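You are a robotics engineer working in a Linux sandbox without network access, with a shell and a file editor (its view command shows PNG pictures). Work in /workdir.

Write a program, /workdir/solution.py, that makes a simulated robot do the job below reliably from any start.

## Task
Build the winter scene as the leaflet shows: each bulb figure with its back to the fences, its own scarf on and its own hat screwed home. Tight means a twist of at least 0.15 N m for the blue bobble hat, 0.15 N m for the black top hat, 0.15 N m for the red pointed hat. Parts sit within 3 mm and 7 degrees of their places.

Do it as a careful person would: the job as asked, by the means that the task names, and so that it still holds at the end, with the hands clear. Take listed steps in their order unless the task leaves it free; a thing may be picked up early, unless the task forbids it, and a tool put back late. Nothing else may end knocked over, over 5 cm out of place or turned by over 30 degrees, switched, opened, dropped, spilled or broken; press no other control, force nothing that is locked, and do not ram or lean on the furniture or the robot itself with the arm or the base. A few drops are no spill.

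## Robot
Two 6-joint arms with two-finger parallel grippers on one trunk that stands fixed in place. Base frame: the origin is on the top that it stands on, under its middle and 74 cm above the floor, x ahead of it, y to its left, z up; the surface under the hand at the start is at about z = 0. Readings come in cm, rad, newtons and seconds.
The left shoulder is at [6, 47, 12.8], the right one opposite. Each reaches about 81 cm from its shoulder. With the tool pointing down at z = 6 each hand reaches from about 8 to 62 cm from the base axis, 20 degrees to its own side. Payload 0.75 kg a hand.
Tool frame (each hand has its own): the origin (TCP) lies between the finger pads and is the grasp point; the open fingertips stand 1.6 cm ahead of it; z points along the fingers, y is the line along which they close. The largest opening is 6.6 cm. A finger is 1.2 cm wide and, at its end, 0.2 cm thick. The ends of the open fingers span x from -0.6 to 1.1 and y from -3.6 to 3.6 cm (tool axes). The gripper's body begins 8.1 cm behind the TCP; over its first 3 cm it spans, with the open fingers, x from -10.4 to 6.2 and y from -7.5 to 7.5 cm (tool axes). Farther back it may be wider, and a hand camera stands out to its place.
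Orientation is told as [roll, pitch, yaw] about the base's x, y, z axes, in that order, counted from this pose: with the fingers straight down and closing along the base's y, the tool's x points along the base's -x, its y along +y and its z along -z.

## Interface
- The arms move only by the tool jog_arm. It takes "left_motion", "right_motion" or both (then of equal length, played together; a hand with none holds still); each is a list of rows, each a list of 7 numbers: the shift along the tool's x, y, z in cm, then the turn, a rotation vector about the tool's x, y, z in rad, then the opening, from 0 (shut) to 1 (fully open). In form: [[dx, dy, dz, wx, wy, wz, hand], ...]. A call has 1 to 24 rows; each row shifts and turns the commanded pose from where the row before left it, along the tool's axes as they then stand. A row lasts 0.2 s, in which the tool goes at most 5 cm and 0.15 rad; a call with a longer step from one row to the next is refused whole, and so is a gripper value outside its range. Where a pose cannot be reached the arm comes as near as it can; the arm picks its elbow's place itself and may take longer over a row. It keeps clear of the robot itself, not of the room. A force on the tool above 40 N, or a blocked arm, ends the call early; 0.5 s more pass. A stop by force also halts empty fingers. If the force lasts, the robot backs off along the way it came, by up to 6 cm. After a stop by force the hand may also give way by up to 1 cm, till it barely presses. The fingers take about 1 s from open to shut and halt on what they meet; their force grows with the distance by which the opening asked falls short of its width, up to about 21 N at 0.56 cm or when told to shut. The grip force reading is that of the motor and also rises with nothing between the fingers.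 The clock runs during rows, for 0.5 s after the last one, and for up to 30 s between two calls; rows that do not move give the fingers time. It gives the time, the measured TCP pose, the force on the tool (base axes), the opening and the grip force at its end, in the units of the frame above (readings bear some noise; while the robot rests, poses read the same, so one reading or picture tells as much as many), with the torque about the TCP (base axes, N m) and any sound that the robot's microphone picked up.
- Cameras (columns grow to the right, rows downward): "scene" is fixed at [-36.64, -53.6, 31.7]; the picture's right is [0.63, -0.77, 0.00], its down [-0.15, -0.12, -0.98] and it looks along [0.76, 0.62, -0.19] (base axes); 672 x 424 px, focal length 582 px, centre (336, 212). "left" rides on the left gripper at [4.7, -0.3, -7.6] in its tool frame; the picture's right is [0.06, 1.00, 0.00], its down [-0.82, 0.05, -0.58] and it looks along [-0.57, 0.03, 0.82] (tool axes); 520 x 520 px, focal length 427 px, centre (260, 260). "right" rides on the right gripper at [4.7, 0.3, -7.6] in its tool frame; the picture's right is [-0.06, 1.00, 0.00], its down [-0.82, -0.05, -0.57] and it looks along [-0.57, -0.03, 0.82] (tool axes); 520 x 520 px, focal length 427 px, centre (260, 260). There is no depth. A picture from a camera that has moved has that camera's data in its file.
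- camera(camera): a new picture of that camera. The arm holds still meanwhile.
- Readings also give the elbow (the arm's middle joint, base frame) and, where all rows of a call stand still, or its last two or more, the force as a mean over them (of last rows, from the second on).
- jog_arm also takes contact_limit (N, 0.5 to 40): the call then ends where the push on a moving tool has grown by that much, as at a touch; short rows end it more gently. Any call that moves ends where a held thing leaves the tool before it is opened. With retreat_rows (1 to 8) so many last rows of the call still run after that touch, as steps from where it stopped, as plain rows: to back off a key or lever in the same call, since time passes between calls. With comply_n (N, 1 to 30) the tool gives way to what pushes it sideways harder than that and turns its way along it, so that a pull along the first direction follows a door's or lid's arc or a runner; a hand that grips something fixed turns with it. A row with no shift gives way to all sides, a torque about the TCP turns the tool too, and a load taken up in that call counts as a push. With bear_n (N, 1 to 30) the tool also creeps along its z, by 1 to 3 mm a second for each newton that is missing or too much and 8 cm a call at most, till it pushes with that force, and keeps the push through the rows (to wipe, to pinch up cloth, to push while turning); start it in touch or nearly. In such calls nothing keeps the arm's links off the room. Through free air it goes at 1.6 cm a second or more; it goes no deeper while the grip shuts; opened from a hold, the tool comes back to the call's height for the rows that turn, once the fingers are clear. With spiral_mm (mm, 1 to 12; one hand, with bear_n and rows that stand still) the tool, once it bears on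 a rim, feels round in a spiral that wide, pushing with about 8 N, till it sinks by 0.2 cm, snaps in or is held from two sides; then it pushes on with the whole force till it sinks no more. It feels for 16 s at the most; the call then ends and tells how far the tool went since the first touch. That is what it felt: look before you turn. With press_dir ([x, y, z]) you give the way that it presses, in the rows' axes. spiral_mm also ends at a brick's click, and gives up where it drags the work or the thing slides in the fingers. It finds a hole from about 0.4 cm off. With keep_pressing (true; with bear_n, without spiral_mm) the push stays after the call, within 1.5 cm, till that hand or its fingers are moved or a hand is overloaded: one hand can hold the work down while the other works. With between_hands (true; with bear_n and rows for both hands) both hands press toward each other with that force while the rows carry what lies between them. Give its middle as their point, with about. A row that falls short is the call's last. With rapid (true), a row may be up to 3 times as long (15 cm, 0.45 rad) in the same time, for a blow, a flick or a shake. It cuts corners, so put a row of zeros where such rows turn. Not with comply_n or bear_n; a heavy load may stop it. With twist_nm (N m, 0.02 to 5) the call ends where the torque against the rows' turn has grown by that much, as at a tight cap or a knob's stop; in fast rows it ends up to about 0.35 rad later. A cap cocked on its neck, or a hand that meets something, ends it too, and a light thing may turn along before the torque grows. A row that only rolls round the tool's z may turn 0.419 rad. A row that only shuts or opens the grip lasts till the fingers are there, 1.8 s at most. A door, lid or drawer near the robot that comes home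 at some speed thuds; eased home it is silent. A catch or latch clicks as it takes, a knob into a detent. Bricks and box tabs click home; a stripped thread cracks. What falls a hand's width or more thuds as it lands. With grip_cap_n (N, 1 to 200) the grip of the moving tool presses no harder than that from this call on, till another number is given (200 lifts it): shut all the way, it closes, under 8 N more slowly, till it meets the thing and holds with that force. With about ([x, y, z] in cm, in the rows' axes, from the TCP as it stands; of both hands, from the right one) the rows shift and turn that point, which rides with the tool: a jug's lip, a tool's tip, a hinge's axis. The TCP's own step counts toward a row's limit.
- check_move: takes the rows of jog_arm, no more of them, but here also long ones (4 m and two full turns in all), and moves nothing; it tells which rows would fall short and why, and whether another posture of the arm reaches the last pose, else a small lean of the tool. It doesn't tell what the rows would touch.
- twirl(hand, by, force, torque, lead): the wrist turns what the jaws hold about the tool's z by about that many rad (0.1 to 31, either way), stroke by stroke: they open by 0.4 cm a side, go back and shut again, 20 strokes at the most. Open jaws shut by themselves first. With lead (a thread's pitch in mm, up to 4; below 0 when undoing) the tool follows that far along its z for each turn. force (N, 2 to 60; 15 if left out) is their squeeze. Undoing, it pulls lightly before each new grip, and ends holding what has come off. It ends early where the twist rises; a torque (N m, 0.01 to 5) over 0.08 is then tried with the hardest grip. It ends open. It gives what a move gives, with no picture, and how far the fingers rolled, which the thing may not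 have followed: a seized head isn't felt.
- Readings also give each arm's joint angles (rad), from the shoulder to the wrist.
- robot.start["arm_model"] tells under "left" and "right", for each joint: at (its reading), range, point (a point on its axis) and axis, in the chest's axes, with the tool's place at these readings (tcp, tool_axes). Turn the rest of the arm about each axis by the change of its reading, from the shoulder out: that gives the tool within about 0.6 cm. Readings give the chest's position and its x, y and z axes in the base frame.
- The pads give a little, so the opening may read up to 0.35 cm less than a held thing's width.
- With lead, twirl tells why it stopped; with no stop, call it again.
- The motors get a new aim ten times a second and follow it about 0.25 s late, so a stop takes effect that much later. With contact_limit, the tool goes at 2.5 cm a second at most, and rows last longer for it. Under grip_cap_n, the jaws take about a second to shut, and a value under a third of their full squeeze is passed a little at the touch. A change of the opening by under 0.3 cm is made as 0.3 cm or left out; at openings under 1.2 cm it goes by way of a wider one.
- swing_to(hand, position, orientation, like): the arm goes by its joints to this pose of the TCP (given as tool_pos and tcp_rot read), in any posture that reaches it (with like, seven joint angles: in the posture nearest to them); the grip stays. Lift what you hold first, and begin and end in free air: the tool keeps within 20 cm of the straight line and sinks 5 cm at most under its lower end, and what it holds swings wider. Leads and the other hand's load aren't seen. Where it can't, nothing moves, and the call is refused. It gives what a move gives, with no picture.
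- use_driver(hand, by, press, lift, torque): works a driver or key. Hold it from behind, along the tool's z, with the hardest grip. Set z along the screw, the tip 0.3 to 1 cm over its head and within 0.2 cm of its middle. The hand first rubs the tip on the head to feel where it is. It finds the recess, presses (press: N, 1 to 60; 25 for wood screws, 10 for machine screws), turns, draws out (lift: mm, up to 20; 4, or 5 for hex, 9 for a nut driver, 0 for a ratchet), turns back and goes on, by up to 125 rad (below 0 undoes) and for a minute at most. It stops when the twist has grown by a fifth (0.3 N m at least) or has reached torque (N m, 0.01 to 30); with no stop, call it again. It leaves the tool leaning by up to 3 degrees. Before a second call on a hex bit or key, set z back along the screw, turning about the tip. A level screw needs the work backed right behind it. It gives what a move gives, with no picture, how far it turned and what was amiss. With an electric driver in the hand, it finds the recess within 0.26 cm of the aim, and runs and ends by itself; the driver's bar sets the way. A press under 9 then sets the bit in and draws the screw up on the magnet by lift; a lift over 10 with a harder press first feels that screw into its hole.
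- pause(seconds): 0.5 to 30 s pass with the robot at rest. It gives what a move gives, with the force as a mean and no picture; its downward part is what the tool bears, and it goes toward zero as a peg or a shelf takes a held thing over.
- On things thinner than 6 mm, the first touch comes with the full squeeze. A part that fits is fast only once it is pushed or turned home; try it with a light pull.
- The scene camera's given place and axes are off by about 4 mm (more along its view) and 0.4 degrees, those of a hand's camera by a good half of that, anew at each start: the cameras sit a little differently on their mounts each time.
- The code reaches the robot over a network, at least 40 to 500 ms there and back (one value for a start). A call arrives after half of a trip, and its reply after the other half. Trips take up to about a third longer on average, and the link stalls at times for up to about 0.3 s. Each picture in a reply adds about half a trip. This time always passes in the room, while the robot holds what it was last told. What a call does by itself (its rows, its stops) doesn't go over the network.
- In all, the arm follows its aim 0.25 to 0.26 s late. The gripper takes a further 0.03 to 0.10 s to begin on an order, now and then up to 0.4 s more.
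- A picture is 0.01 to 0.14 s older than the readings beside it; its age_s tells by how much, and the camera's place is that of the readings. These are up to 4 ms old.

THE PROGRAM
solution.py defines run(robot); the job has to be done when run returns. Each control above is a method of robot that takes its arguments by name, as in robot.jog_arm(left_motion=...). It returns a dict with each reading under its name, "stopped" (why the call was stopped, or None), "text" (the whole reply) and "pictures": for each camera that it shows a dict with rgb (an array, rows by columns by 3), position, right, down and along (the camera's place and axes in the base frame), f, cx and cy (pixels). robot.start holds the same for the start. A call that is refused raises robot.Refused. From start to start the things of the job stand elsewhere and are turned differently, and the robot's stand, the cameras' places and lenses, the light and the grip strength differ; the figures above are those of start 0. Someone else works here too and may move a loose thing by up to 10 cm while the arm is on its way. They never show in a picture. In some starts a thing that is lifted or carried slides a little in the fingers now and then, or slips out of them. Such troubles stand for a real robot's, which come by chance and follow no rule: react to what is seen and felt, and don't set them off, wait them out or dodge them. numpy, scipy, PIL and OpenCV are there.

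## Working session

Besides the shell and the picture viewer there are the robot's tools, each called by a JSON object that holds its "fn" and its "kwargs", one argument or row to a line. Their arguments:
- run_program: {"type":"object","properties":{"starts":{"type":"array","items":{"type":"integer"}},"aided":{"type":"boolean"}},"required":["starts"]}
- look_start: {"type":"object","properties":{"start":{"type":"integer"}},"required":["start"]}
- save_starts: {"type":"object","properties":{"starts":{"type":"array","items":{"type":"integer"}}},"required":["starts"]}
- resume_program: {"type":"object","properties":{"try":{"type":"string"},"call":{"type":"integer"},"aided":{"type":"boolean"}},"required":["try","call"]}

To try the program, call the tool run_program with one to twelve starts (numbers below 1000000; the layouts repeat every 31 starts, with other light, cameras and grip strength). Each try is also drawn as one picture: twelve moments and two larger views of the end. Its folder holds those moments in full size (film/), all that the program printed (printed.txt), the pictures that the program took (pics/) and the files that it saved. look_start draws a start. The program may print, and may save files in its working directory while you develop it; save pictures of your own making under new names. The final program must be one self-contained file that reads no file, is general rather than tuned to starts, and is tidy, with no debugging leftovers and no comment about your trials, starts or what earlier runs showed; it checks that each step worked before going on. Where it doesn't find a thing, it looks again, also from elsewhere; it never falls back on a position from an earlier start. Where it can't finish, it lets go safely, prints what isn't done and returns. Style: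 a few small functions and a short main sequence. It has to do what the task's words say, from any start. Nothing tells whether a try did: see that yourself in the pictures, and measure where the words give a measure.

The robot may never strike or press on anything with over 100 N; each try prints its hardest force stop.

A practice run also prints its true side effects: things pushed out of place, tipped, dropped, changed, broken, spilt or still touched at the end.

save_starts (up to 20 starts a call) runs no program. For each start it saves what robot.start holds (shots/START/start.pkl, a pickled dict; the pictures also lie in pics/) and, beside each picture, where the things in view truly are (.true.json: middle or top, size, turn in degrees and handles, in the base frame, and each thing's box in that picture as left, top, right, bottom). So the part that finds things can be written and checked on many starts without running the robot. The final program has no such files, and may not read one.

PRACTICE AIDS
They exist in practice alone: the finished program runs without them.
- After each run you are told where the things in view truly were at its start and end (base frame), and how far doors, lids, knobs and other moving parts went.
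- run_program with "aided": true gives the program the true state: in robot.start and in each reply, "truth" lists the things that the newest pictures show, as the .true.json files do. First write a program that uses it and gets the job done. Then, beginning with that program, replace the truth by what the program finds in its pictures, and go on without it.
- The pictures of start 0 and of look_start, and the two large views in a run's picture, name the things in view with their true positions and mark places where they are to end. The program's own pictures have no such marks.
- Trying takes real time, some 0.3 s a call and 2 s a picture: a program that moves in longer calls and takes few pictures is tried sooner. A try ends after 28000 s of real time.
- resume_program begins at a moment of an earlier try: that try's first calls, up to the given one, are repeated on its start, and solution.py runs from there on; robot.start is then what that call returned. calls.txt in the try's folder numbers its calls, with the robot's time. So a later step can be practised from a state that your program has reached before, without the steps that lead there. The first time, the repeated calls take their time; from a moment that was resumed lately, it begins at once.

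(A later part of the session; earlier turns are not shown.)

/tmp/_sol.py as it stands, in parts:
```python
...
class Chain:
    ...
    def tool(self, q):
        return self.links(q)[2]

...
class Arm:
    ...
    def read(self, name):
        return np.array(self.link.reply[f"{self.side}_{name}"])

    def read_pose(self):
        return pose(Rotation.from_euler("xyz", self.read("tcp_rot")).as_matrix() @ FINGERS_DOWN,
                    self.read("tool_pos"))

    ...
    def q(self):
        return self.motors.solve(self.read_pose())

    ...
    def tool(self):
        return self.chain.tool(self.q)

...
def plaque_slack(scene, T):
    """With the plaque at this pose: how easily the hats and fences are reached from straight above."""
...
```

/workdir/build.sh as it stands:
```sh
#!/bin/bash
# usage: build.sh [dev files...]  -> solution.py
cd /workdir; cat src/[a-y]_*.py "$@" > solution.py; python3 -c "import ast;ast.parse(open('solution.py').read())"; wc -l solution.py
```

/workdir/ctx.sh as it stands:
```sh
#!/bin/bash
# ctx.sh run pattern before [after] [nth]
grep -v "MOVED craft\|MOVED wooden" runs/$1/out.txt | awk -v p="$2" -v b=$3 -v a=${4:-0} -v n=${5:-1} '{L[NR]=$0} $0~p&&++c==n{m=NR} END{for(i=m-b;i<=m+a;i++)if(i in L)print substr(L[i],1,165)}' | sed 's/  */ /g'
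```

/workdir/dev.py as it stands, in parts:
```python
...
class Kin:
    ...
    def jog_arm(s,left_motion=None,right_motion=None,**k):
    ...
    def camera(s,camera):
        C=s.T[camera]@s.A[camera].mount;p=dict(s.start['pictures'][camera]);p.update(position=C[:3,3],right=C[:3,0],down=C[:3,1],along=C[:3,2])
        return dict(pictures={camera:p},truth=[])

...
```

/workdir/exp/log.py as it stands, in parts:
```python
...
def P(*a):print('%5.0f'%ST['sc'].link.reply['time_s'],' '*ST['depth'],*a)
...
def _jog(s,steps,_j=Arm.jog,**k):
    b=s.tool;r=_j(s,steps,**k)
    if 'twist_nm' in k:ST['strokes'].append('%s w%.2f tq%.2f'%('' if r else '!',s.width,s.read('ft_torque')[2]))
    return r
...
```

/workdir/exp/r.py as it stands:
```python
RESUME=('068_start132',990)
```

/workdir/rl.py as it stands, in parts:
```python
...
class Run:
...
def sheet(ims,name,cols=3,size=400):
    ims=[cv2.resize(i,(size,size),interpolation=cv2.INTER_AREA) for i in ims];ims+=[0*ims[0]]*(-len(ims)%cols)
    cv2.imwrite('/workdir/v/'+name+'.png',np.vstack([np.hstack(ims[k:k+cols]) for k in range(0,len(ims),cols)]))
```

```bash
cd /workdir && awk '$0~/ 15[0-3][0-9]/' runs/074_start161/calls.txt | head -3 | cut -c1-200; sed -n 755,775p runs/074_start161/calls.txt | cut -c1-160; python3 -c "
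from rl import *
r=Run('074_start161')
for i in (134,135):print(r.log[i]['t'],r.log[i]['read']['right_joint angles'],r.log[i]['read']['right_tool_pos'],r.log[i]['read']['left_joint angles'],r.log[i]['read']['left_tool_pos'])
print(plaque_slack(r.sc,r.log[134]['things']['plaque'][0]))"; grep -n slack runs/074_start161/out.txt
```

```text
758 1500.3 s jog_arm
759 1507.3 s jog_arm
760 1508.5 s jog_arm
755 1496.2 s jog_arm
756 1497.4 s jog_arm
757 1498.6 s jog_arm
758 1500.3 s jog_arm
759 1507.3 s jog_arm
760 1508.5 s jog_arm
761 1510.9 s jog_arm
762 1512.1 s jog_arm
763 1513.2 s jog_arm
764 1514.2 s jog_arm
765 1515.2 s jog_arm
766 1516.4 s jog_arm
767 1517.2 s jog_arm
768 1522.4 s jog_arm
769 1523.6 s jog_arm
770 1528.1 s jog_arm
771 1528.9 s jog_arm
772 1532.7 s jog_arm
773 1532.7 s camera
774 1535.1 s jog_arm
775 1535.2 s camera
None [0.829, 0.777, 0.0, 0.518, 0.133, 1.721, -1.014] [42.26, -3.46, 18.52] [0.033, -0.536, 0.0, 1.871, 0.099, 1.47, -0.012] [31.47, 44.16, 29.87]
None [0.881, -0.127, 0.0, 1.567, 0.253, 1.51, 0.496] [24.78, -16.37, 28.29] [0.063, -0.513, 0.0, 1.855, 0.066, 1.463, 0.019] [32.13, 44.04, 29.85]
0.1419211367901912
17:  234  slack -0.189 ('-> 0.135', 'd[-1.5 -1.   0. ] t0.0 y0.0')
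```

```bash
cd /workdir && cat > exp/pk.py <<'EOF'
import pickle
def run(robot):
    import sys;sys.stdout=open('out.txt','w',buffering=1);np.set_printoptions(precision=2,suppress=True,linewidth=170)
    def show(tag):
        r=robot.pause(seconds=.5);c=robot.camera(camera='right');s=robot.camera(camera='scene');cv2.imwrite('r%s.png'%tag,c['pictures']['right']['rgb'][...,::-1]);cv2.imwrite('s%s.png'%tag,s['pictures']['scene']['rgb'][...,::-1])
        print(tag,r['right_grip_width'],r['right_tool_pos'],r['right_tcp_rot'],r['right_joint angles'],r['right_force'],[(t['name'][:5],t['centre'],t['tilt']) for t in c['truth']+s['truth'] if any(w in t['name'] for w in('pointed','elf'))])
    show(0)
EOF
./build.sh exp/pk.py
```

```text
2183 solution.py
```

{"fn": "resume_program", "kwargs": {
  "try": "074_start161",
  "call": 766,
  "aided": true
}}

```text
start 161: the program ran to its end; ended at 1518 s after 3 calls; force stops 0; side effects: none; picture: runs/075_start161/film.png
truly, at the start (base frame, cm): pale blue plaque middle [33.9, -2.6, 0.9], turned 18.0 degrees; penguin bulb middle [44.5, 28.4, 6.6], turned -95.0 degrees; yellow scarf ring middle [31.0, -40.3, 2.0], turned 90.0 degrees; snowman bulb middle [43.9, 20.9, 6.6], turned -5.0 degrees; red scarf ring middle [31.0, -24.7, 2.0], turned 90.0 degrees; elf bulb middle [45.2, 35.9, 6.6], turned -95.0 degrees; purple scarf ring middle [31.0, -32.5, 2.0], turned 90.0 degrees; wooden fir tree middle [37.6, 27.2, 5.7], turned 71.0 degrees; craft stick fence middle [29.1, 35.8, 4.0], turned -95.0 degrees; wooden fir tree middle [34.9, 21.2, 5.7], turned 85.0 degrees; craft stick fence middle [28.1, 23.8, 4.0], turned -95.0 degrees; blue bobble hat middle [38.3, -27.6, 3.1], turned 36.0 degrees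; black top hat middle [50.8, -39.5, 2.3], turned -14.0 degrees; red pointed hat middle [50.0, -29.3, 2.0], turned 150.0 degrees; figure board middle [37.6, 29.0, 1.2], turned -95.0 degrees; hat board middle [37.0, -32.5, 0.8], turned -90.0 degrees
truly, at the end (base frame, cm): pale blue plaque middle [32.7, -4.0, 0.9], turned 17.0 degrees; penguin bulb middle [24.9, -9.3, 6.5], turned 14.0 degrees; yellow scarf ring middle [24.9, -9.3, 7.4], turned 20.0 degrees; snowman bulb middle [33.5, -6.7, 6.5], turned 15.0 degrees; red scarf ring middle [33.5, -6.7, 7.4], turned 16.0 degrees; elf bulb middle [47.5, -8.5, 4.2], turned 77.0 degrees; purple scarf ring middle [49.4, -11.8, 2.9], turned -164.0 degrees; wooden fir tree middle [37.6, 27.2, 5.7], turned 71.0 degrees; wooden fir tree middle [34.9, 21.2, 5.7], turned 85.0 degrees; craft stick fence middle [28.1, 23.8, 4.0], turned -95.0 degrees; blue bobble hat middle [24.9, -9.3, 12.4], turned 58.0 degrees; black top hat middle [33.5, -6.7, 11.8], turned -16.0 degrees; red pointed hat middle [50.8, -14.3, 1.7], turned -145.0 degrees; winter scene leaflet middle [63.0, -2.5, 13.3], turned -90.0 degrees; red tea towel middle [39.1, 53.6, 1.7], its own corners [[39.8, 44.3, 0.8], [22.1, 50.2, 0.9], [58.7, 54.6, 0.1], [38.8, 44.5, 0.1]], 37% lying open; hat board middle [37.0, -32.5, 0.8], turned -90.0 degrees
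```

```bash
cd /workdir && cat runs/075_start161/out.txt; ./build.sh src/z_main.py exp/log.py
```

```text
0 6.39 [41.99, -3.59, 11.64] [-0.026, 0.033, 1.887] [0.894, 0.853, 0.0, 0.599, -0.044, 1.686, -1.0] [9.1, 10.6, 2.7] [('elf b', [47.5, -8.5, 4.2], 111), ('red p', [50.8, -14.3, 1.7], 111), ('elf b', [47.5, -8.5, 4.2], 111), ('red p', [50.8, -14.3, 1.7], 111)]
2470 solution.py
```

View /workdir/runs/075_start161/r0.png

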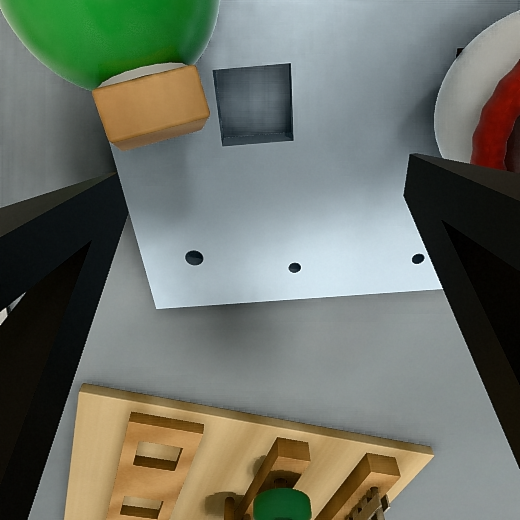

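```bash
cd /workdir && cat >> exp/pk.py <<'EOF'
    robot.jog_arm(right_motion=[[0,0,0,0,0,0,6.35/6.6]]);show(1)
    for k in range(4):robot.jog_arm(right_motion=[[0,0,0,0,0,-.24,6.35/6.6]]*2);show(2+k)
EOF
./build.sh exp/pk.py
```

```text
2185 solution.py
```

{"fn": "resume_program", "kwargs": {
  "try": "074_start161",
  "call": 759,
  "aided": true
}}

```text
start 161: the program ran to its end; ended at 1521 s after 23 calls; force stops 0; side effects: none; picture: runs/076_start161/film.png
truly, at the start (base frame, cm): pale blue plaque middle [33.9, -2.6, 0.9], turned 18.0 degrees; penguin bulb middle [44.5, 28.4, 6.6], turned -95.0 degrees; yellow scarf ring middle [31.0, -40.3, 2.0], turned 90.0 degrees; snowman bulb middle [43.9, 20.9, 6.6], turned -5.0 degrees; red scarf ring middle [31.0, -24.7, 2.0], turned 90.0 degrees; elf bulb middle [45.2, 35.9, 6.6], turned -95.0 degrees; purple scarf ring middle [31.0, -32.5, 2.0], turned 90.0 degrees; wooden fir tree middle [37.6, 27.2, 5.7], turned 71.0 degrees; craft stick fence middle [29.1, 35.8, 4.0], turned -95.0 degrees; wooden fir tree middle [34.9, 21.2, 5.7], turned 85.0 degrees; craft stick fence middle [28.1, 23.8, 4.0], turned -95.0 degrees; blue bobble hat middle [38.3, -27.6, 3.1], turned 36.0 degrees; black top hat middle [50.8, -39.5, 2.3], turned -14.0 degrees; red pointed hat middle [50.0, -29.3, 2.0], turned 150.0 degrees; figure board middle [37.6, 29.0, 1.2], turned -95.0 degrees; hat board middle [37.0, -32.5, 0.8], turned -90.0 degrees
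truly, at the end (base frame, cm): pale blue plaque middle [32.7, -4.0, 0.9], turned 17.0 degrees; penguin bulb middle [24.9, -9.3, 6.5], turned 14.0 degrees; yellow scarf ring middle [24.9, -9.3, 7.4], turned 20.0 degrees; snowman bulb middle [33.5, -6.7, 6.5], turned 15.0 degrees; red scarf ring middle [33.5, -6.7, 7.4], turned 16.0 degrees; elf bulb middle [51.4, -8.5, 3.1], turned 173.0 degrees; purple scarf ring middle [51.0, -12.8, 2.2], turned -73.0 degrees; wooden fir tree middle [37.6, 27.2, 5.7], turned 71.0 degrees; wooden fir tree middle [34.9, 21.2, 5.7], turned 85.0 degrees; craft stick fence middle [28.1, 23.8, 4.0], turned -95.0 degrees; blue bobble hat middle [24.9, -9.3, 12.4], turned 58.0 degrees; black top hat middle [33.5, -6.7, 11.8], turned -16.0 degrees; red pointed hat middle [50.7, -15.5, 1.6], turned -30.0 degrees; winter scene leaflet middle [63.0, -2.5, 13.3], turned -90.0 degrees; red tea towel middle [39.1, 53.6, 1.7], its own corners [[39.8, 44.3, 0.8], [22.1, 50.2, 0.9], [58.7, 54.6, 0.1], [38.8, 44.5, 0.1]], 37% lying open; hat board middle [37.0, -32.5, 0.8], turned -90.0 degrees
```

```bash
cd /workdir && cat runs/076_start161/out.txt | cut -c1-230; ./build.sh src/z_main.py exp/log.py; python3 -c "
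from rl import *
sheet([cv2.imread('runs/076_start161/r%d.png'%i) for i in range(4)],'a',4,380)"
```

```text
0 3.47 [42.27, -3.3, 14.33] [0.018, -0.066, -0.043] [0.894, 0.84, 0.0, 0.536, -0.042, 1.714, 0.929] [5.8, 7.1, 5.5] [('elf b', [41.9, -3.7, 7.6], 3), ('red p', [42.2, -3.9, 14.7], 3), ('elf b', [41.9, -3.7, 7.6], 3), ('red p', [42
1 6.39 [42.16, -3.28, 14.38] [0.019, -0.061, -0.043] [0.894, 0.84, 0.0, 0.534, -0.038, 1.717, 0.929] [-7.7, -9.8, -3.6] [('elf b', [51.4, -8.5, 3.1], 102), ('red p', [50.7, -15.5, 1.6], 102), ('elf b', [51.4, -8.5, 3.1], 102), ('r
2 6.39 [42.22, -3.23, 14.31] [-0.012, -0.066, 0.431] [0.894, 0.84, 0.0, 0.536, -0.04, 1.714, 0.456] [0.0, -0.1, 0.8] [('elf b', [51.4, -8.5, 3.1], 102), ('red p', [50.7, -15.5, 1.6], 102), ('elf b', [51.4, -8.5, 3.1], 102), ('red 
3 6.39 [42.2, -3.25, 14.51] [-0.042, -0.053, 0.911] [0.894, 0.843, 0.0, 0.524, -0.042, 1.724, -0.026] [-9.5, -11.9, -3.1] [('elf b', [51.4, -8.5, 3.1], 102), ('red p', [50.7, -15.5, 1.6], 102), ('elf b', [51.4, -8.5, 3.1], 102), (
4 6.39 [42.18, -3.36, 13.86] [-0.057, -0.018, 1.388] [0.894, 0.843, 0.0, 0.545, -0.044, 1.714, -0.501] [-5.0, -6.7, -2.8] [('elf b', [51.4, -8.5, 3.1], 102), ('red p', [50.7, -15.5, 1.6], 102), ('elf b', [51.4, -8.5, 3.1], 102), (
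5 6.39 [42.22, -3.26, 13.9] [-0.063, 0.009, 1.864] [0.894, 0.843, 0.0, 0.543, -0.044, 1.709, -0.977] [4.6, 5.5, 1.7] [('elf b', [51.4, -8.5, 3.1], 102), ('red p', [50.7, -15.5, 1.6], 102), ('elf b', [51.4, -8.5, 3.1], 102), ('red 
2470 solution.py
```

View /workdir/v/a.png

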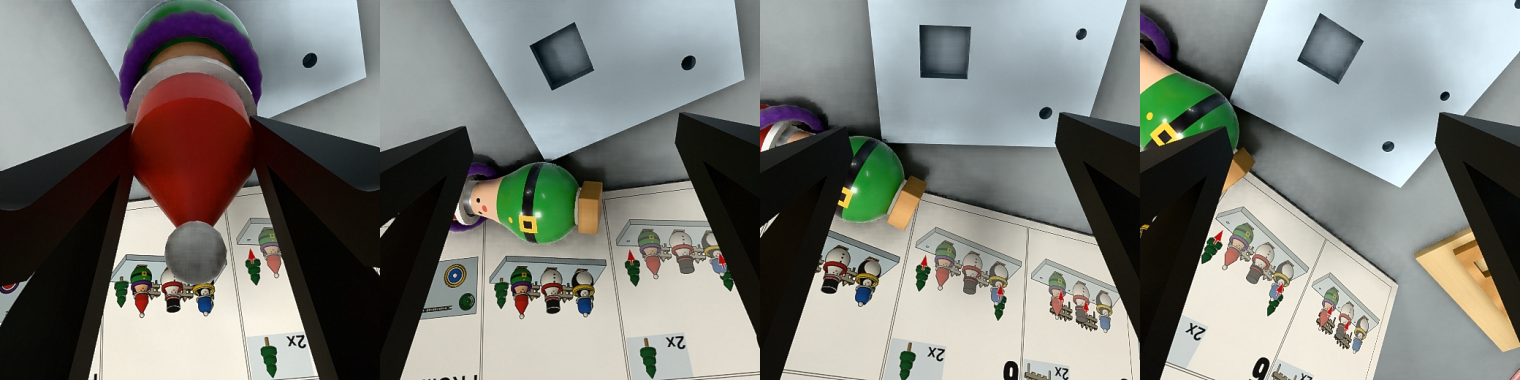

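```bash
cd /workdir && python3 - <<'EOF'
s=open('exp/log.py').read()
s=s.replace("""    b=s.tool;r=_j(s,steps,**k)
""","""    b=s.tool;lead=s.aim[:3,3]-s.read_pose()[:3,3];sg=s.motors.tool(s.q+s.sag)[:3,3]-s.read_pose()[:3,3];r=_j(s,steps,**k)
    if 'twist_nm' in k:P('stroke',s.side,'lead',lead,'sag %.2f'%sg[2],'moved',s.tool[:3,3]-b[:3,3],'bend %.2f'%s.q[2],r)
""")
open('exp/log.py','w').write(s)
EOF
grep "== bobble hat 2\|== bobble hat 1" runs/074_start161/out.txt; echo "RESUME=('074_start161',727);UPTO=9" > exp/r.py; ./build.sh src/z_main.py exp/log.py exp/r.py
```

```text
  794  == bobble hat 1 cpu112 real792 mem417 call404
  866  == bobble hat 2 cpu116 real831 mem417 call446
2472 solution.py
```

{"fn": "resume_program", "kwargs": {
  "try": "074_start161",
  "call": 727,
  "aided": true
}}

```text
start 161: the program ran to its end; ended at 3504 s after 883 calls; force stops 0; side effects: none; picture: runs/077_start161/film.png
truly, at the start (base frame, cm): pale blue plaque middle [33.9, -2.6, 0.9], turned 18.0 degrees; penguin bulb middle [44.5, 28.4, 6.6], turned -95.0 degrees; yellow scarf ring middle [31.0, -40.3, 2.0], turned 90.0 degrees; snowman bulb middle [43.9, 20.9, 6.6], turned -5.0 degrees; red scarf ring middle [31.0, -24.7, 2.0], turned 90.0 degrees; elf bulb middle [45.2, 35.9, 6.6], turned -95.0 degrees; purple scarf ring middle [31.0, -32.5, 2.0], turned 90.0 degrees; wooden fir tree middle [37.6, 27.2, 5.7], turned 71.0 degrees; craft stick fence middle [29.1, 35.8, 4.0], turned -95.0 degrees; wooden fir tree middle [34.9, 21.2, 5.7], turned 85.0 degrees; craft stick fence middle [28.1, 23.8, 4.0], turned -95.0 degrees; blue bobble hat middle [38.3, -27.6, 3.1], turned 36.0 degrees; black top hat middle [50.8, -39.5, 2.3], turned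 -14.0 degrees; red pointed hat middle [50.0, -29.3, 2.0], turned 150.0 degrees; figure board middle [37.6, 29.0, 1.2], turned -95.0 degrees; hat board middle [37.0, -32.5, 0.8], turned -90.0 degrees
truly, at the end (base frame, cm): pale blue plaque middle [32.7, -4.0, 0.9], turned 17.0 degrees; penguin bulb middle [24.9, -9.3, 6.5], turned 14.0 degrees; yellow scarf ring middle [24.9, -9.3, 7.4], turned 20.0 degrees; snowman bulb middle [33.5, -6.7, 6.5], turned 15.0 degrees; red scarf ring middle [33.5, -6.7, 7.4], turned 16.0 degrees; elf bulb middle [48.0, -0.3, 5.1], turned -72.0 degrees; purple scarf ring middle [50.6, 0.6, 5.1], turned 98.0 degrees; wooden fir tree middle [37.6, 27.2, 5.7], turned 71.0 degrees; craft stick fence middle [29.1, 35.8, 4.0], turned -95.0 degrees; wooden fir tree middle [34.9, 21.2, 5.7], turned 85.0 degrees; craft stick fence middle [28.1, 23.8, 4.0], turned -95.0 degrees; blue bobble hat middle [24.9, -9.3, 12.4], turned 58.0 degrees; black top hat middle [33.5, -6.7, 11.8], turned -16.0 degrees; red pointed hat middle [54.5, 2.4, 7.0], turned -57.0 degrees; red tea towel middle [39.1, 53.6, 1.7], its own corners [[39.8, 44.3, 0.8], [22.1, 50.2, 0.9], [58.7, 54.6, 0.1], [38.8, 44.5, 0.1]], 37% lying open; yellow t-shirt middle [43.2, -56.9, 3.1], its own corners (two of the hem, then the upper outer ends) [[44.3, -60.1, 0.9], [45.0, -57.5, 0.1], [51.8, -51.1, 0.1], [33.2, -59.6, 0.2]], the middle of its top edge [41.5, -52.5, 0.2], 21% lying open
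```

```bash
cd /workdir && grep "stroke\|shut\|Trying\|MOVED" runs/077_start161/out.txt | sed 's/  */ /g' | cut -c1-150 | head -30;  ./ctx.sh 074_start166 "retrieve" 8 22 | cut -c1-140
```

```text
 1481 stroke right lead [-0.23 -0.04 -0.26] sag 0.23 moved [-0.26 0.34 -0.13] bend 0.54 True
Trying again: the fingers have missed the pointed hat.
 1551 shut 2 ['[-0.03 -0.09 -0.49]', '[0.12 0.24 0.06]'] 0.15
 1558 stroke right lead [-0.06 -0.07 1.1 ] sag 0.30 moved [-0.19 0.28 1.05] bend 0.53 True
 1567 !!MOVED elf bulb [42.2, -4.1, 6.5] 15.0 0 -> [48.0, -0.3, 5.1] -72.0 76
 1567 !!MOVED purple scarf ring [42.2, -4.1, 7.4] -136.0 4 -> [50.6, 0.6, 5.1] 98.0 86
Trying again: the fingers have missed the pointed hat.
Trying again: the pointed hat is not found.
Trying again: the pointed hat is not found.
Trying again: the pointed hat is not found.
Trying again: the elf is not found.
Trying again: the elf is not found.
Trying again: the elf is not found.
Trying again: the elf is not found.
Trying again: the elf is not found.
Trying again: the elf is not found.
 1947 shut 2 ['[-0.04 -0.21 -0.24]', '[0.2 0.06 0.12]'] 0.08
 1963 turned 0.40 of 0.42 -> 12.7 left False ['! w3.33 tq-0.11', ' w3.33 tq0.38']
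 1972 shut 2 ['[ 0.06 -0.13 -0.24]', '[-0.05 0.08 0.15]'] 0.11
 1981 turned 0.10 of 0.42 -> 12.8 left True [' w3.33 tq0.38', '! w3.46 tq0.03']
 1988 == pointed hat 3 cpu139 real1336 mem417 call802
 1992 !!MOVED elf bulb [35.9, 6.4, 6.5] -22.0 0 -> [35.6, 6.1, 6.5] -23.0 0
 1992 !!MOVED purple scarf ring [36.0, 6.4, 7.4] 79.0 4 -> [35.7, 6.0, 7.4] 77.0 3
 1997 near [137, 138] m1.24(l0.52 s0.73 n185) Terr[-0.03 -0.04 -0.1 ] tilt 0/0 | d[ 0.55 0.08 -0.09] t0.1 y0.3
 2004 retrieve
 2010 last 140 m0.77(l0.34 s0.78 n82) [ 0.02 -0.03 0.01] Terr[-0.01 -0.07 -0.09] tilt 0/0
 2028 turned 0.04 of 1.92 -> 12.8 left True ['! w3.46 tq0.03', '! w3.43 tq-0.05']
 2043 turned 0.04 of 0.42 -> 12.9 left True ['! w3.43 tq-0.05', '! w3.46 tq0.14']
 2050 == pointed hat 4 cpu140 real1362 mem417 call832
 2059 near [141, 142] m1.30(l0.53 s0.77 n194) Terr[-0.05 0.04 -0.09] tilt 0/0 | d[ 0.5 0.02 -0.08] t0.1 y0.3
 2065 retrieve
 2071 last 144 m0.79(l0.33 s0.80 n86) [-0. -0.03 -0. ] Terr[-0.05 0.01 -0.09] tilt 0/0
 2090 turned 0.03 of 1.92 -> 12.9 left True ['! w3.46 tq0.14', '! w3.43 tq-0.06']
 2095 ease True [-0.17 -0.2 -0.47]
 2098 ease True [ 0.05 -0.12 -0.55]
 2101 shut 4 ['[-0.17 -0.2 -0.47]', '[0.02 0.19 0.29]', '[ 0.05 -0.12 -0.55]', '[0.09 0.03 0.11]'] 0.11
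 2109 turned 0.06 of 0.42 -> 13.0 left True ['! w3.43 tq-0.06', '! w3.46 tq0.17']
 2116 == pointed hat 5 cpu142 real1390 mem417 call865
 2126 near [145, 146] m1.27(l0.52 s0.75 n193) Terr[-0.04 0. -0.07] tilt 0/0 | d[ 0.53 0.04 -0.06] t0.1 y0.3
 2132 retrieve
 2137 last 148 m0.80(l0.34 s0.81 n87) [ 0.02 -0.02 0.01] Terr[-0.03 -0.02 -0.06] tilt 0/0
 2155 turned 0.04 of 1.92 -> 13.0 left True ['! w3.46 tq0.17', '! w3.46 tq-0.10']
 2170 turned 0.04 of 0.42 -> 13.0 left True ['! w3.46 tq-0.10', '! w3.43 tq0.11']
 2177 == pointed hat 6 cpu145 real1419 mem417 call894
 2186 near [149, 150] m1.22(l0.51 s0.71 n182) Terr[-0.04 0.04 -0.06] tilt 0/0 | d[ 0.5 0.02 -0.05] t0.1 y0.3
 2193 retrieve
 2200 last 152 m0.72(l0.34 s0.73 n79) [ 0.04 -0.06 0.01] Terr[-0. -0.02 -0.05] tilt 0/0
```

```bash
cd /workdir && ./ctx.sh 074_start168 "joint 6" 5 8 | cut -c1-250; grep -n "Trying\|== " runs/074_start168/out.txt | sed 's/  */ /g' | cut -c1-60 | awk '{printf "%s | ",$0}'; echo; ./ctx.sh 074_start168 "MISSED" 8 8 | cut -c1-170
```

```text
 519 plan left p10 @[ 0. 0. 10.2] in
 529 last 61 m0.62(l0.34 s0.63 n66) [ 0.04 -0.06 -0. ] Terr[-0.17 0.01 -0.15] tilt 0/0 yaw43
 536 grasp left 2.45 [ 0. 0. -0.02]
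 568 base s0.99 n154 d[ 0.02 -0.11 0. ] t0.0 y0.1
 568 load [63, 64, 65] s0.62 n243 d[-0.05 0.09 0.26] t0.7 y-41.6 Tmm[-0.6 0.9 -0. ] tilt 1/1 yaw1
 593 !! [' row 20 (row 20: joint 6 at its end (1 is at the shoulder); short by 0.1 cm and 0.105 rad)'] [(array([0.87, 0.62, 0.93, 0.02, 1.42, 3.05]), array([42.,
 620 !! [' row 20 (row 20: joint 6 at its end (1 is at the shoulder); short by 0.1 cm and 0.122 rad)'] [(array([0.88, 0.6 , 1.02, 0. , 1.35, 3.06]), array([41.,
 647 !! [' row 19 (row 19: joint 6 at its end (1 is at the shoulder); short by 0.2 cm and 0.105 rad)'] [(array([0.88, 0.63, 0.96, 0.01, 1.39, 3.05]), array([42.,
 674 !! [' row 19 (row 19: joint 6 at its end (1 is at the shoulder); short by 0.2 cm and 0.105 rad)'] [(array([0.87, 0.61, 1.01, 0.01, 1.35, 3.06]), array([42.,
 701 !! [' row 19 (row 19: joint 6 at its end (1 is at the shoulder); short by 0.2 cm and 0.105 rad)'] [(array([0.88, 0.63, 0.96, 0.01, 1.38, 3.06]), array([42.,
 728 !! [' row 20 (row 20: joint 6 at its end (1 is at the shoulder); short by 0.2 cm and 0.105 rad)'] [(array([0.88, 0.61, 1.02, 0.02, 1.35, 3.06]), array([41.,
 742 !! [' row 19 (row 19: joint 6 at its end (1 is at the shoulder); short by 0.2 cm and 0.052 rad)'] [(array([ 0.88, 0.61, 1.02, 0. , 1.34, -3.05]), array
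 746 !! [' row 2 (row 2: joint 6 at its end (1 is at the shoulder); short by 0.5 cm and 0.035 rad)'] [(array([ 0.88, 0.61, 1.02, -0.01, 1.34, -3.06]), array([
 749 lineup 181s d[-0.09 -0.16 -0.22] t0.6 y2.3
16: 261 == penguin 1 cpu60 real403 mem417 call91 | 26: 358 == penguin 2 cpu67 real478 mem417 call136 | 29: 379 == snowman 1 cpu68 real489 mem417 call144 | 38: 480 == snowman 2 cpu73 real544 mem417 call189 | 42: 504 == elf 1 cpu76 real559 mem417 call197 | 63:Trying again: the left arm does not bring the elf over it | 69:Trying again: the left arm does not bring the elf over it | 74:Trying again: the left arm does not bring the elf over it | 82: 963 == elf 2 cpu94 real813 mem417 call348 | 91: 1085 == elf 3 cpu99 real869 mem417 call400 | 95: 1114 == yellow scarf 1 cpu102 real883 mem417 call411 | 103: 1205 == yellow scarf 2 cpu107 real927 mem417 call453 | 105: 1221 == red scarf 1 cpu108 real935 mem417 call459 | 113: 1312 == red scarf 2 cpu113 real979 mem417 call502 | 115: 1320 == purple scarf 1 cpu113 real983 mem417 call506 | 123: 1401 == purple scarf 2 cpu117 real1021 mem417 call549 | 125: 1412 == bobble hat 1 cpu118 real1026 mem417 call554 | 134: 1500 == bobble hat 2 cpu122 real1068 mem417 call596 | 142: 1685 == bobble hat 3 cpu123 real1151 mem417 call671 | 144: 1697 == top hat 1 cpu124 real1157 mem417 call676 | 154: 1795 == top hat 2 cpu129 real1205 mem417 call721 | 159: 1960 == top hat 3 cpu131 real1283 mem417 call785 | 164: 1969 == pointed hat 1 cpu132 real1289 mem417 call790 | 174: 2073 == pointed hat 2 cpu136 real1344 mem417 call838 | 183:Trying again: the fingers have missed the pointed hat. | 188: 2170 == pointed hat 3 cpu140 real1392 mem417 call878 | 207: 2300 == elf 4 cpu162 real1509 mem417 call925 | 229: 2459 == elf 5 cpu185 real1611 mem417 call985 | 280: 2846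 == elf 6 cpu204 real1818 mem417 call1148 | 295: 2953 == elf 7 cpu210 real1867 mem417 call1195 | 304: 3008 == purple scarf 3 cpu216 real1891 mem417 call1215 | 306: 3022 == pointed hat 4 cpu217 real1897 mem417 call1220 | 322: 3186 == pointed hat 5 cpu218 real1966 mem417 call1293 | 324: 3197 == left fence 1 cpu219 real1970 mem417 call1298 | 334: 3284 == left fence 2 cpu227 real2011 mem417 call1339 | 340: 3325 == left fence 3 cpu231 real2030 mem417 call1358 | 347: 3368 == left fence 4 cpu235 real2049 mem417 call1378 | 349: 3380 == right fence 1 cpu237 real2055 mem417 call1383 | 363: 3496 == right fence 2 cpu258 real2120 mem417 call1430 | 369: 3540 == right fence 3 cpu263 real2139 mem417 call1450 | 376: 3584 == right fence 4 cpu270 real2162 mem417 call1470 | 378: 3596 == left tree 1 cpu273 real2169 mem417 call1475 | 387: 3685 == left tree 2 cpu278 real2205 mem417 call1514 | 389: 3697 == right tree 1 cpu278 real2209 mem417 call1520 | 403: 3844 == right tree 2 cpu285 real2267 mem417 call1589 | 
 2073 == pointed hat 2 cpu136 real1344 mem417 call838
 2081 near [156, 157] m1.15(l0.48 s0.66 n164) Terr[-0.04 0.1 -0.1 ] tilt 0/0 | d[-0.05 0.1 -0.03] t0.2 y6.9
 2094 last 158 m0.63(l0.28 s0.65 n81) [ 0.06 -0.01 0.03] Terr[-0.07 0.03 -0.04] tilt 0/0
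 2104 ease True [0.22 0.2 0.36]
 2105 ease True [ 0.06 -0.05 -0.69]
 2108 shut 3 ['[0.22 0.2 0.36]', '[ 0.06 -0.05 -0.69]', '[-0.05 -0.2 0.06]'] 0.0
 2127 !!MOVED elf bulb [41.8, 4.0, 6.5] -2.0 0 -> [46.2, 21.2, 2.7] -89.0 98
 2127 !!MOVED purple scarf ring [41.8, 3.9, 7.4] 65.0 3 -> [43.8, 21.0, 2.8] -98.0 90
 2135 MISSED (0.0, 25.8, None, array([-2.8, 2.6, -0.9]), 159) want 3.35
Trying again: the fingers have missed the pointed hat.
 2142 review
 2170 near bobble hat [161, 162, 163, 164] m1.25(l0.59 s0.65 n237) Terr[0.06 0.03 0.01] tilt 0/0 | d[-0.02 -0.04 0.08] t0.0 y-0.0
 2170 near top hat [161, 162, 163, 164] m1.36(l0.51 s0.86 n301) Terr[ 0.03 0.09 -0. ] tilt 0/0 | d[-0.01 0.02 0.02] t0.0 y0.0
 2170 near pointed hat [161, 162, 163, 164] m-0.09(l-0.23 s0.21 n100) Terr[ 2.81 -17.44 12.27] tilt 6/98 | d[-0.07 -0.17 0.23] t5.8 y0.2
 2170 == pointed hat 3 cpu140 real1392 mem417 call878
 2180 near [165, 166] m-0.13(l-0.19 s0.18 n45) Terr[ 2.7 -17.87 11.15] tilt 0/98 | d[ 0.08 -0.19 -0.91] t0.0 y-0.2
 2187 near [165, 166, 167] m-0.14(l-0.21 s0.17 n65) Terr[ 2.97 -17.83 11.76] tilt 0/98 | d[ 0.1 0.09 -0.3 ] t0.0 y-0.0
```

```bash
cd /workdir && ./ctx.sh 074_start162 "MISSED" 5 14 | cut -c1-200;  ./ctx.sh 074_start159 "does not bring" 8 3 | cut -c1-220
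```

```text
 732 == yellow scarf 2 cpu93 real694 mem417 call275
 742 near [72, 73] m1.25(l0.43 s0.82 n178) Terr[-0.04 0.16 0.02] tilt 3/0 
 748 plan left p20 @[0. 0. 1.1] in
 767 last 75 m0.60(l0.39 s0.56 n54) [ 0.07 -0.01 -0. ] Terr[0.03 0.15 0.01] tilt 3/0
 776 !! stopped in row 1 (left hand): the held thing left the tool; [] [(array([1.24, 0.67, 1.29, 0.37, 0.97, 2.09]), array([18., -7., 2.]), array([0. , 2.4, 1.
 782 MISSED (1.17, 0.0, 'stopped in row 1 (left hand): the held thing left the tool; the commanded pose is now the measured one', array([0. , 2.4, 1. ]), 76) want
Trying again: the fingers have missed the yellow scarf.
 791 review
 813 near penguin [78, 79, 80, 81] m1.01(l0.32 s0.70 n293) face Terr[ 0.1 -0.07 -0.21] tilt 0/0 yaw-2 | d[ 0.19 0.01 -0.2 ] t0.0 y-2.3
 813 near snowman [78, 79, 80, 81] m1.01(l0.21 s0.79 n428) face Terr[ 0.01 -0.08 -0.13] tilt 0/0 yaw-2 | d[ 0.13 -0.04 -0.11] t0.0 y-3.3
 813 near elf [78, 79, 80, 81] m1.16(l0.37 s0.79 n406) face Terr[-0.07 -0.01 -0.24] tilt 0/0 yaw-2 | d[ 0.07 0.01 -0.21] t0.0 y-2.3
 813 == red scarf 1 cpu100 real730 mem417 call308
 830 near [82, 83] m1.23(l0.51 s0.72 n153) Terr[-0.17 0.12 -0.12] tilt 0/0 
 830 plan right p30 @[0. 0. 1.1] in
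 842 last 84 m0.58(l0.41 s0.51 n49) [0.02 0.01 0. ] Terr[-0.15 0.13 -0.12] tilt 0/0
 854 shut 3 ['[-0.22 -0.35 0.13]', '[ 0.12 0.2 -0.2 ]', '[-0.11 -0.1 0.08]'] -0.01
 854 grasp right 5.54 [-0.06 0. 0.13]
 878 base s0.70 n171 d[ 0.05 -0.01 -0.05] t0.4 y0.0
 878 load [86, 87, 88] s0.55 n137 d[-0.2 0.17 0.13] t0.8 y0.0 Tmm[-1.8 -0.2 1.5] tilt 0/0
 902 home d[-0.34 0.06 0.12] t1.2 y-0.2 [ 4.1 6.6 10.4] 5.53
 2594 base s0.95 n80 d[-0. -0.04 -0. ] t0.0 y-0.2
 2594 load [218, 219, 220] s0.53 n200 d[ 0.52 -0.1 -0.04] t5.1 y0.0 Tmm[-0.4 -0.5 -0.1] tilt 6/7
 2619 lineup 24s d[ 0.05 -0. -0.05] t0.7 y0.2
 2623 BLOCKED d[ 0.25 -0.03 1.13] t1.5 y0.1
 2626 ease True [0.27 0.16 0.5 ]
 2637 base s0.79 n63 d[0.02 0.04 0. ] t0.0 y0.1
 2637 load [221, 222, 223] s0.67 n223 d[ 0.27 -0.05 -0. ] t2.3 y-0.0 Tmm[-0.4 -0.2 -0.3] tilt 4/4
 2653 !! [' row 4 (row 4: the arm is stretched; short by 0.6 cm and 0.0 rad)'] [(array([ 0.93, 1.05, 0.25, -0. , 1.42, -0.04]), array([45., 6., 13.]), array(
Trying again: the right arm does not bring the left tree over its place.
 2668 ease True [-0.29 0.04 -0.89]
 2682 base s0.81 n52 d[ 0.01 0.02 -0. ] t0.0 y0.2
 2682 load [225, 226, 227] s0.56 n180 d[-0.96 0.07 0.06] t7.8 y-0.1 Tmm[-0.7 -1.8 0.8] tilt 8/7
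```

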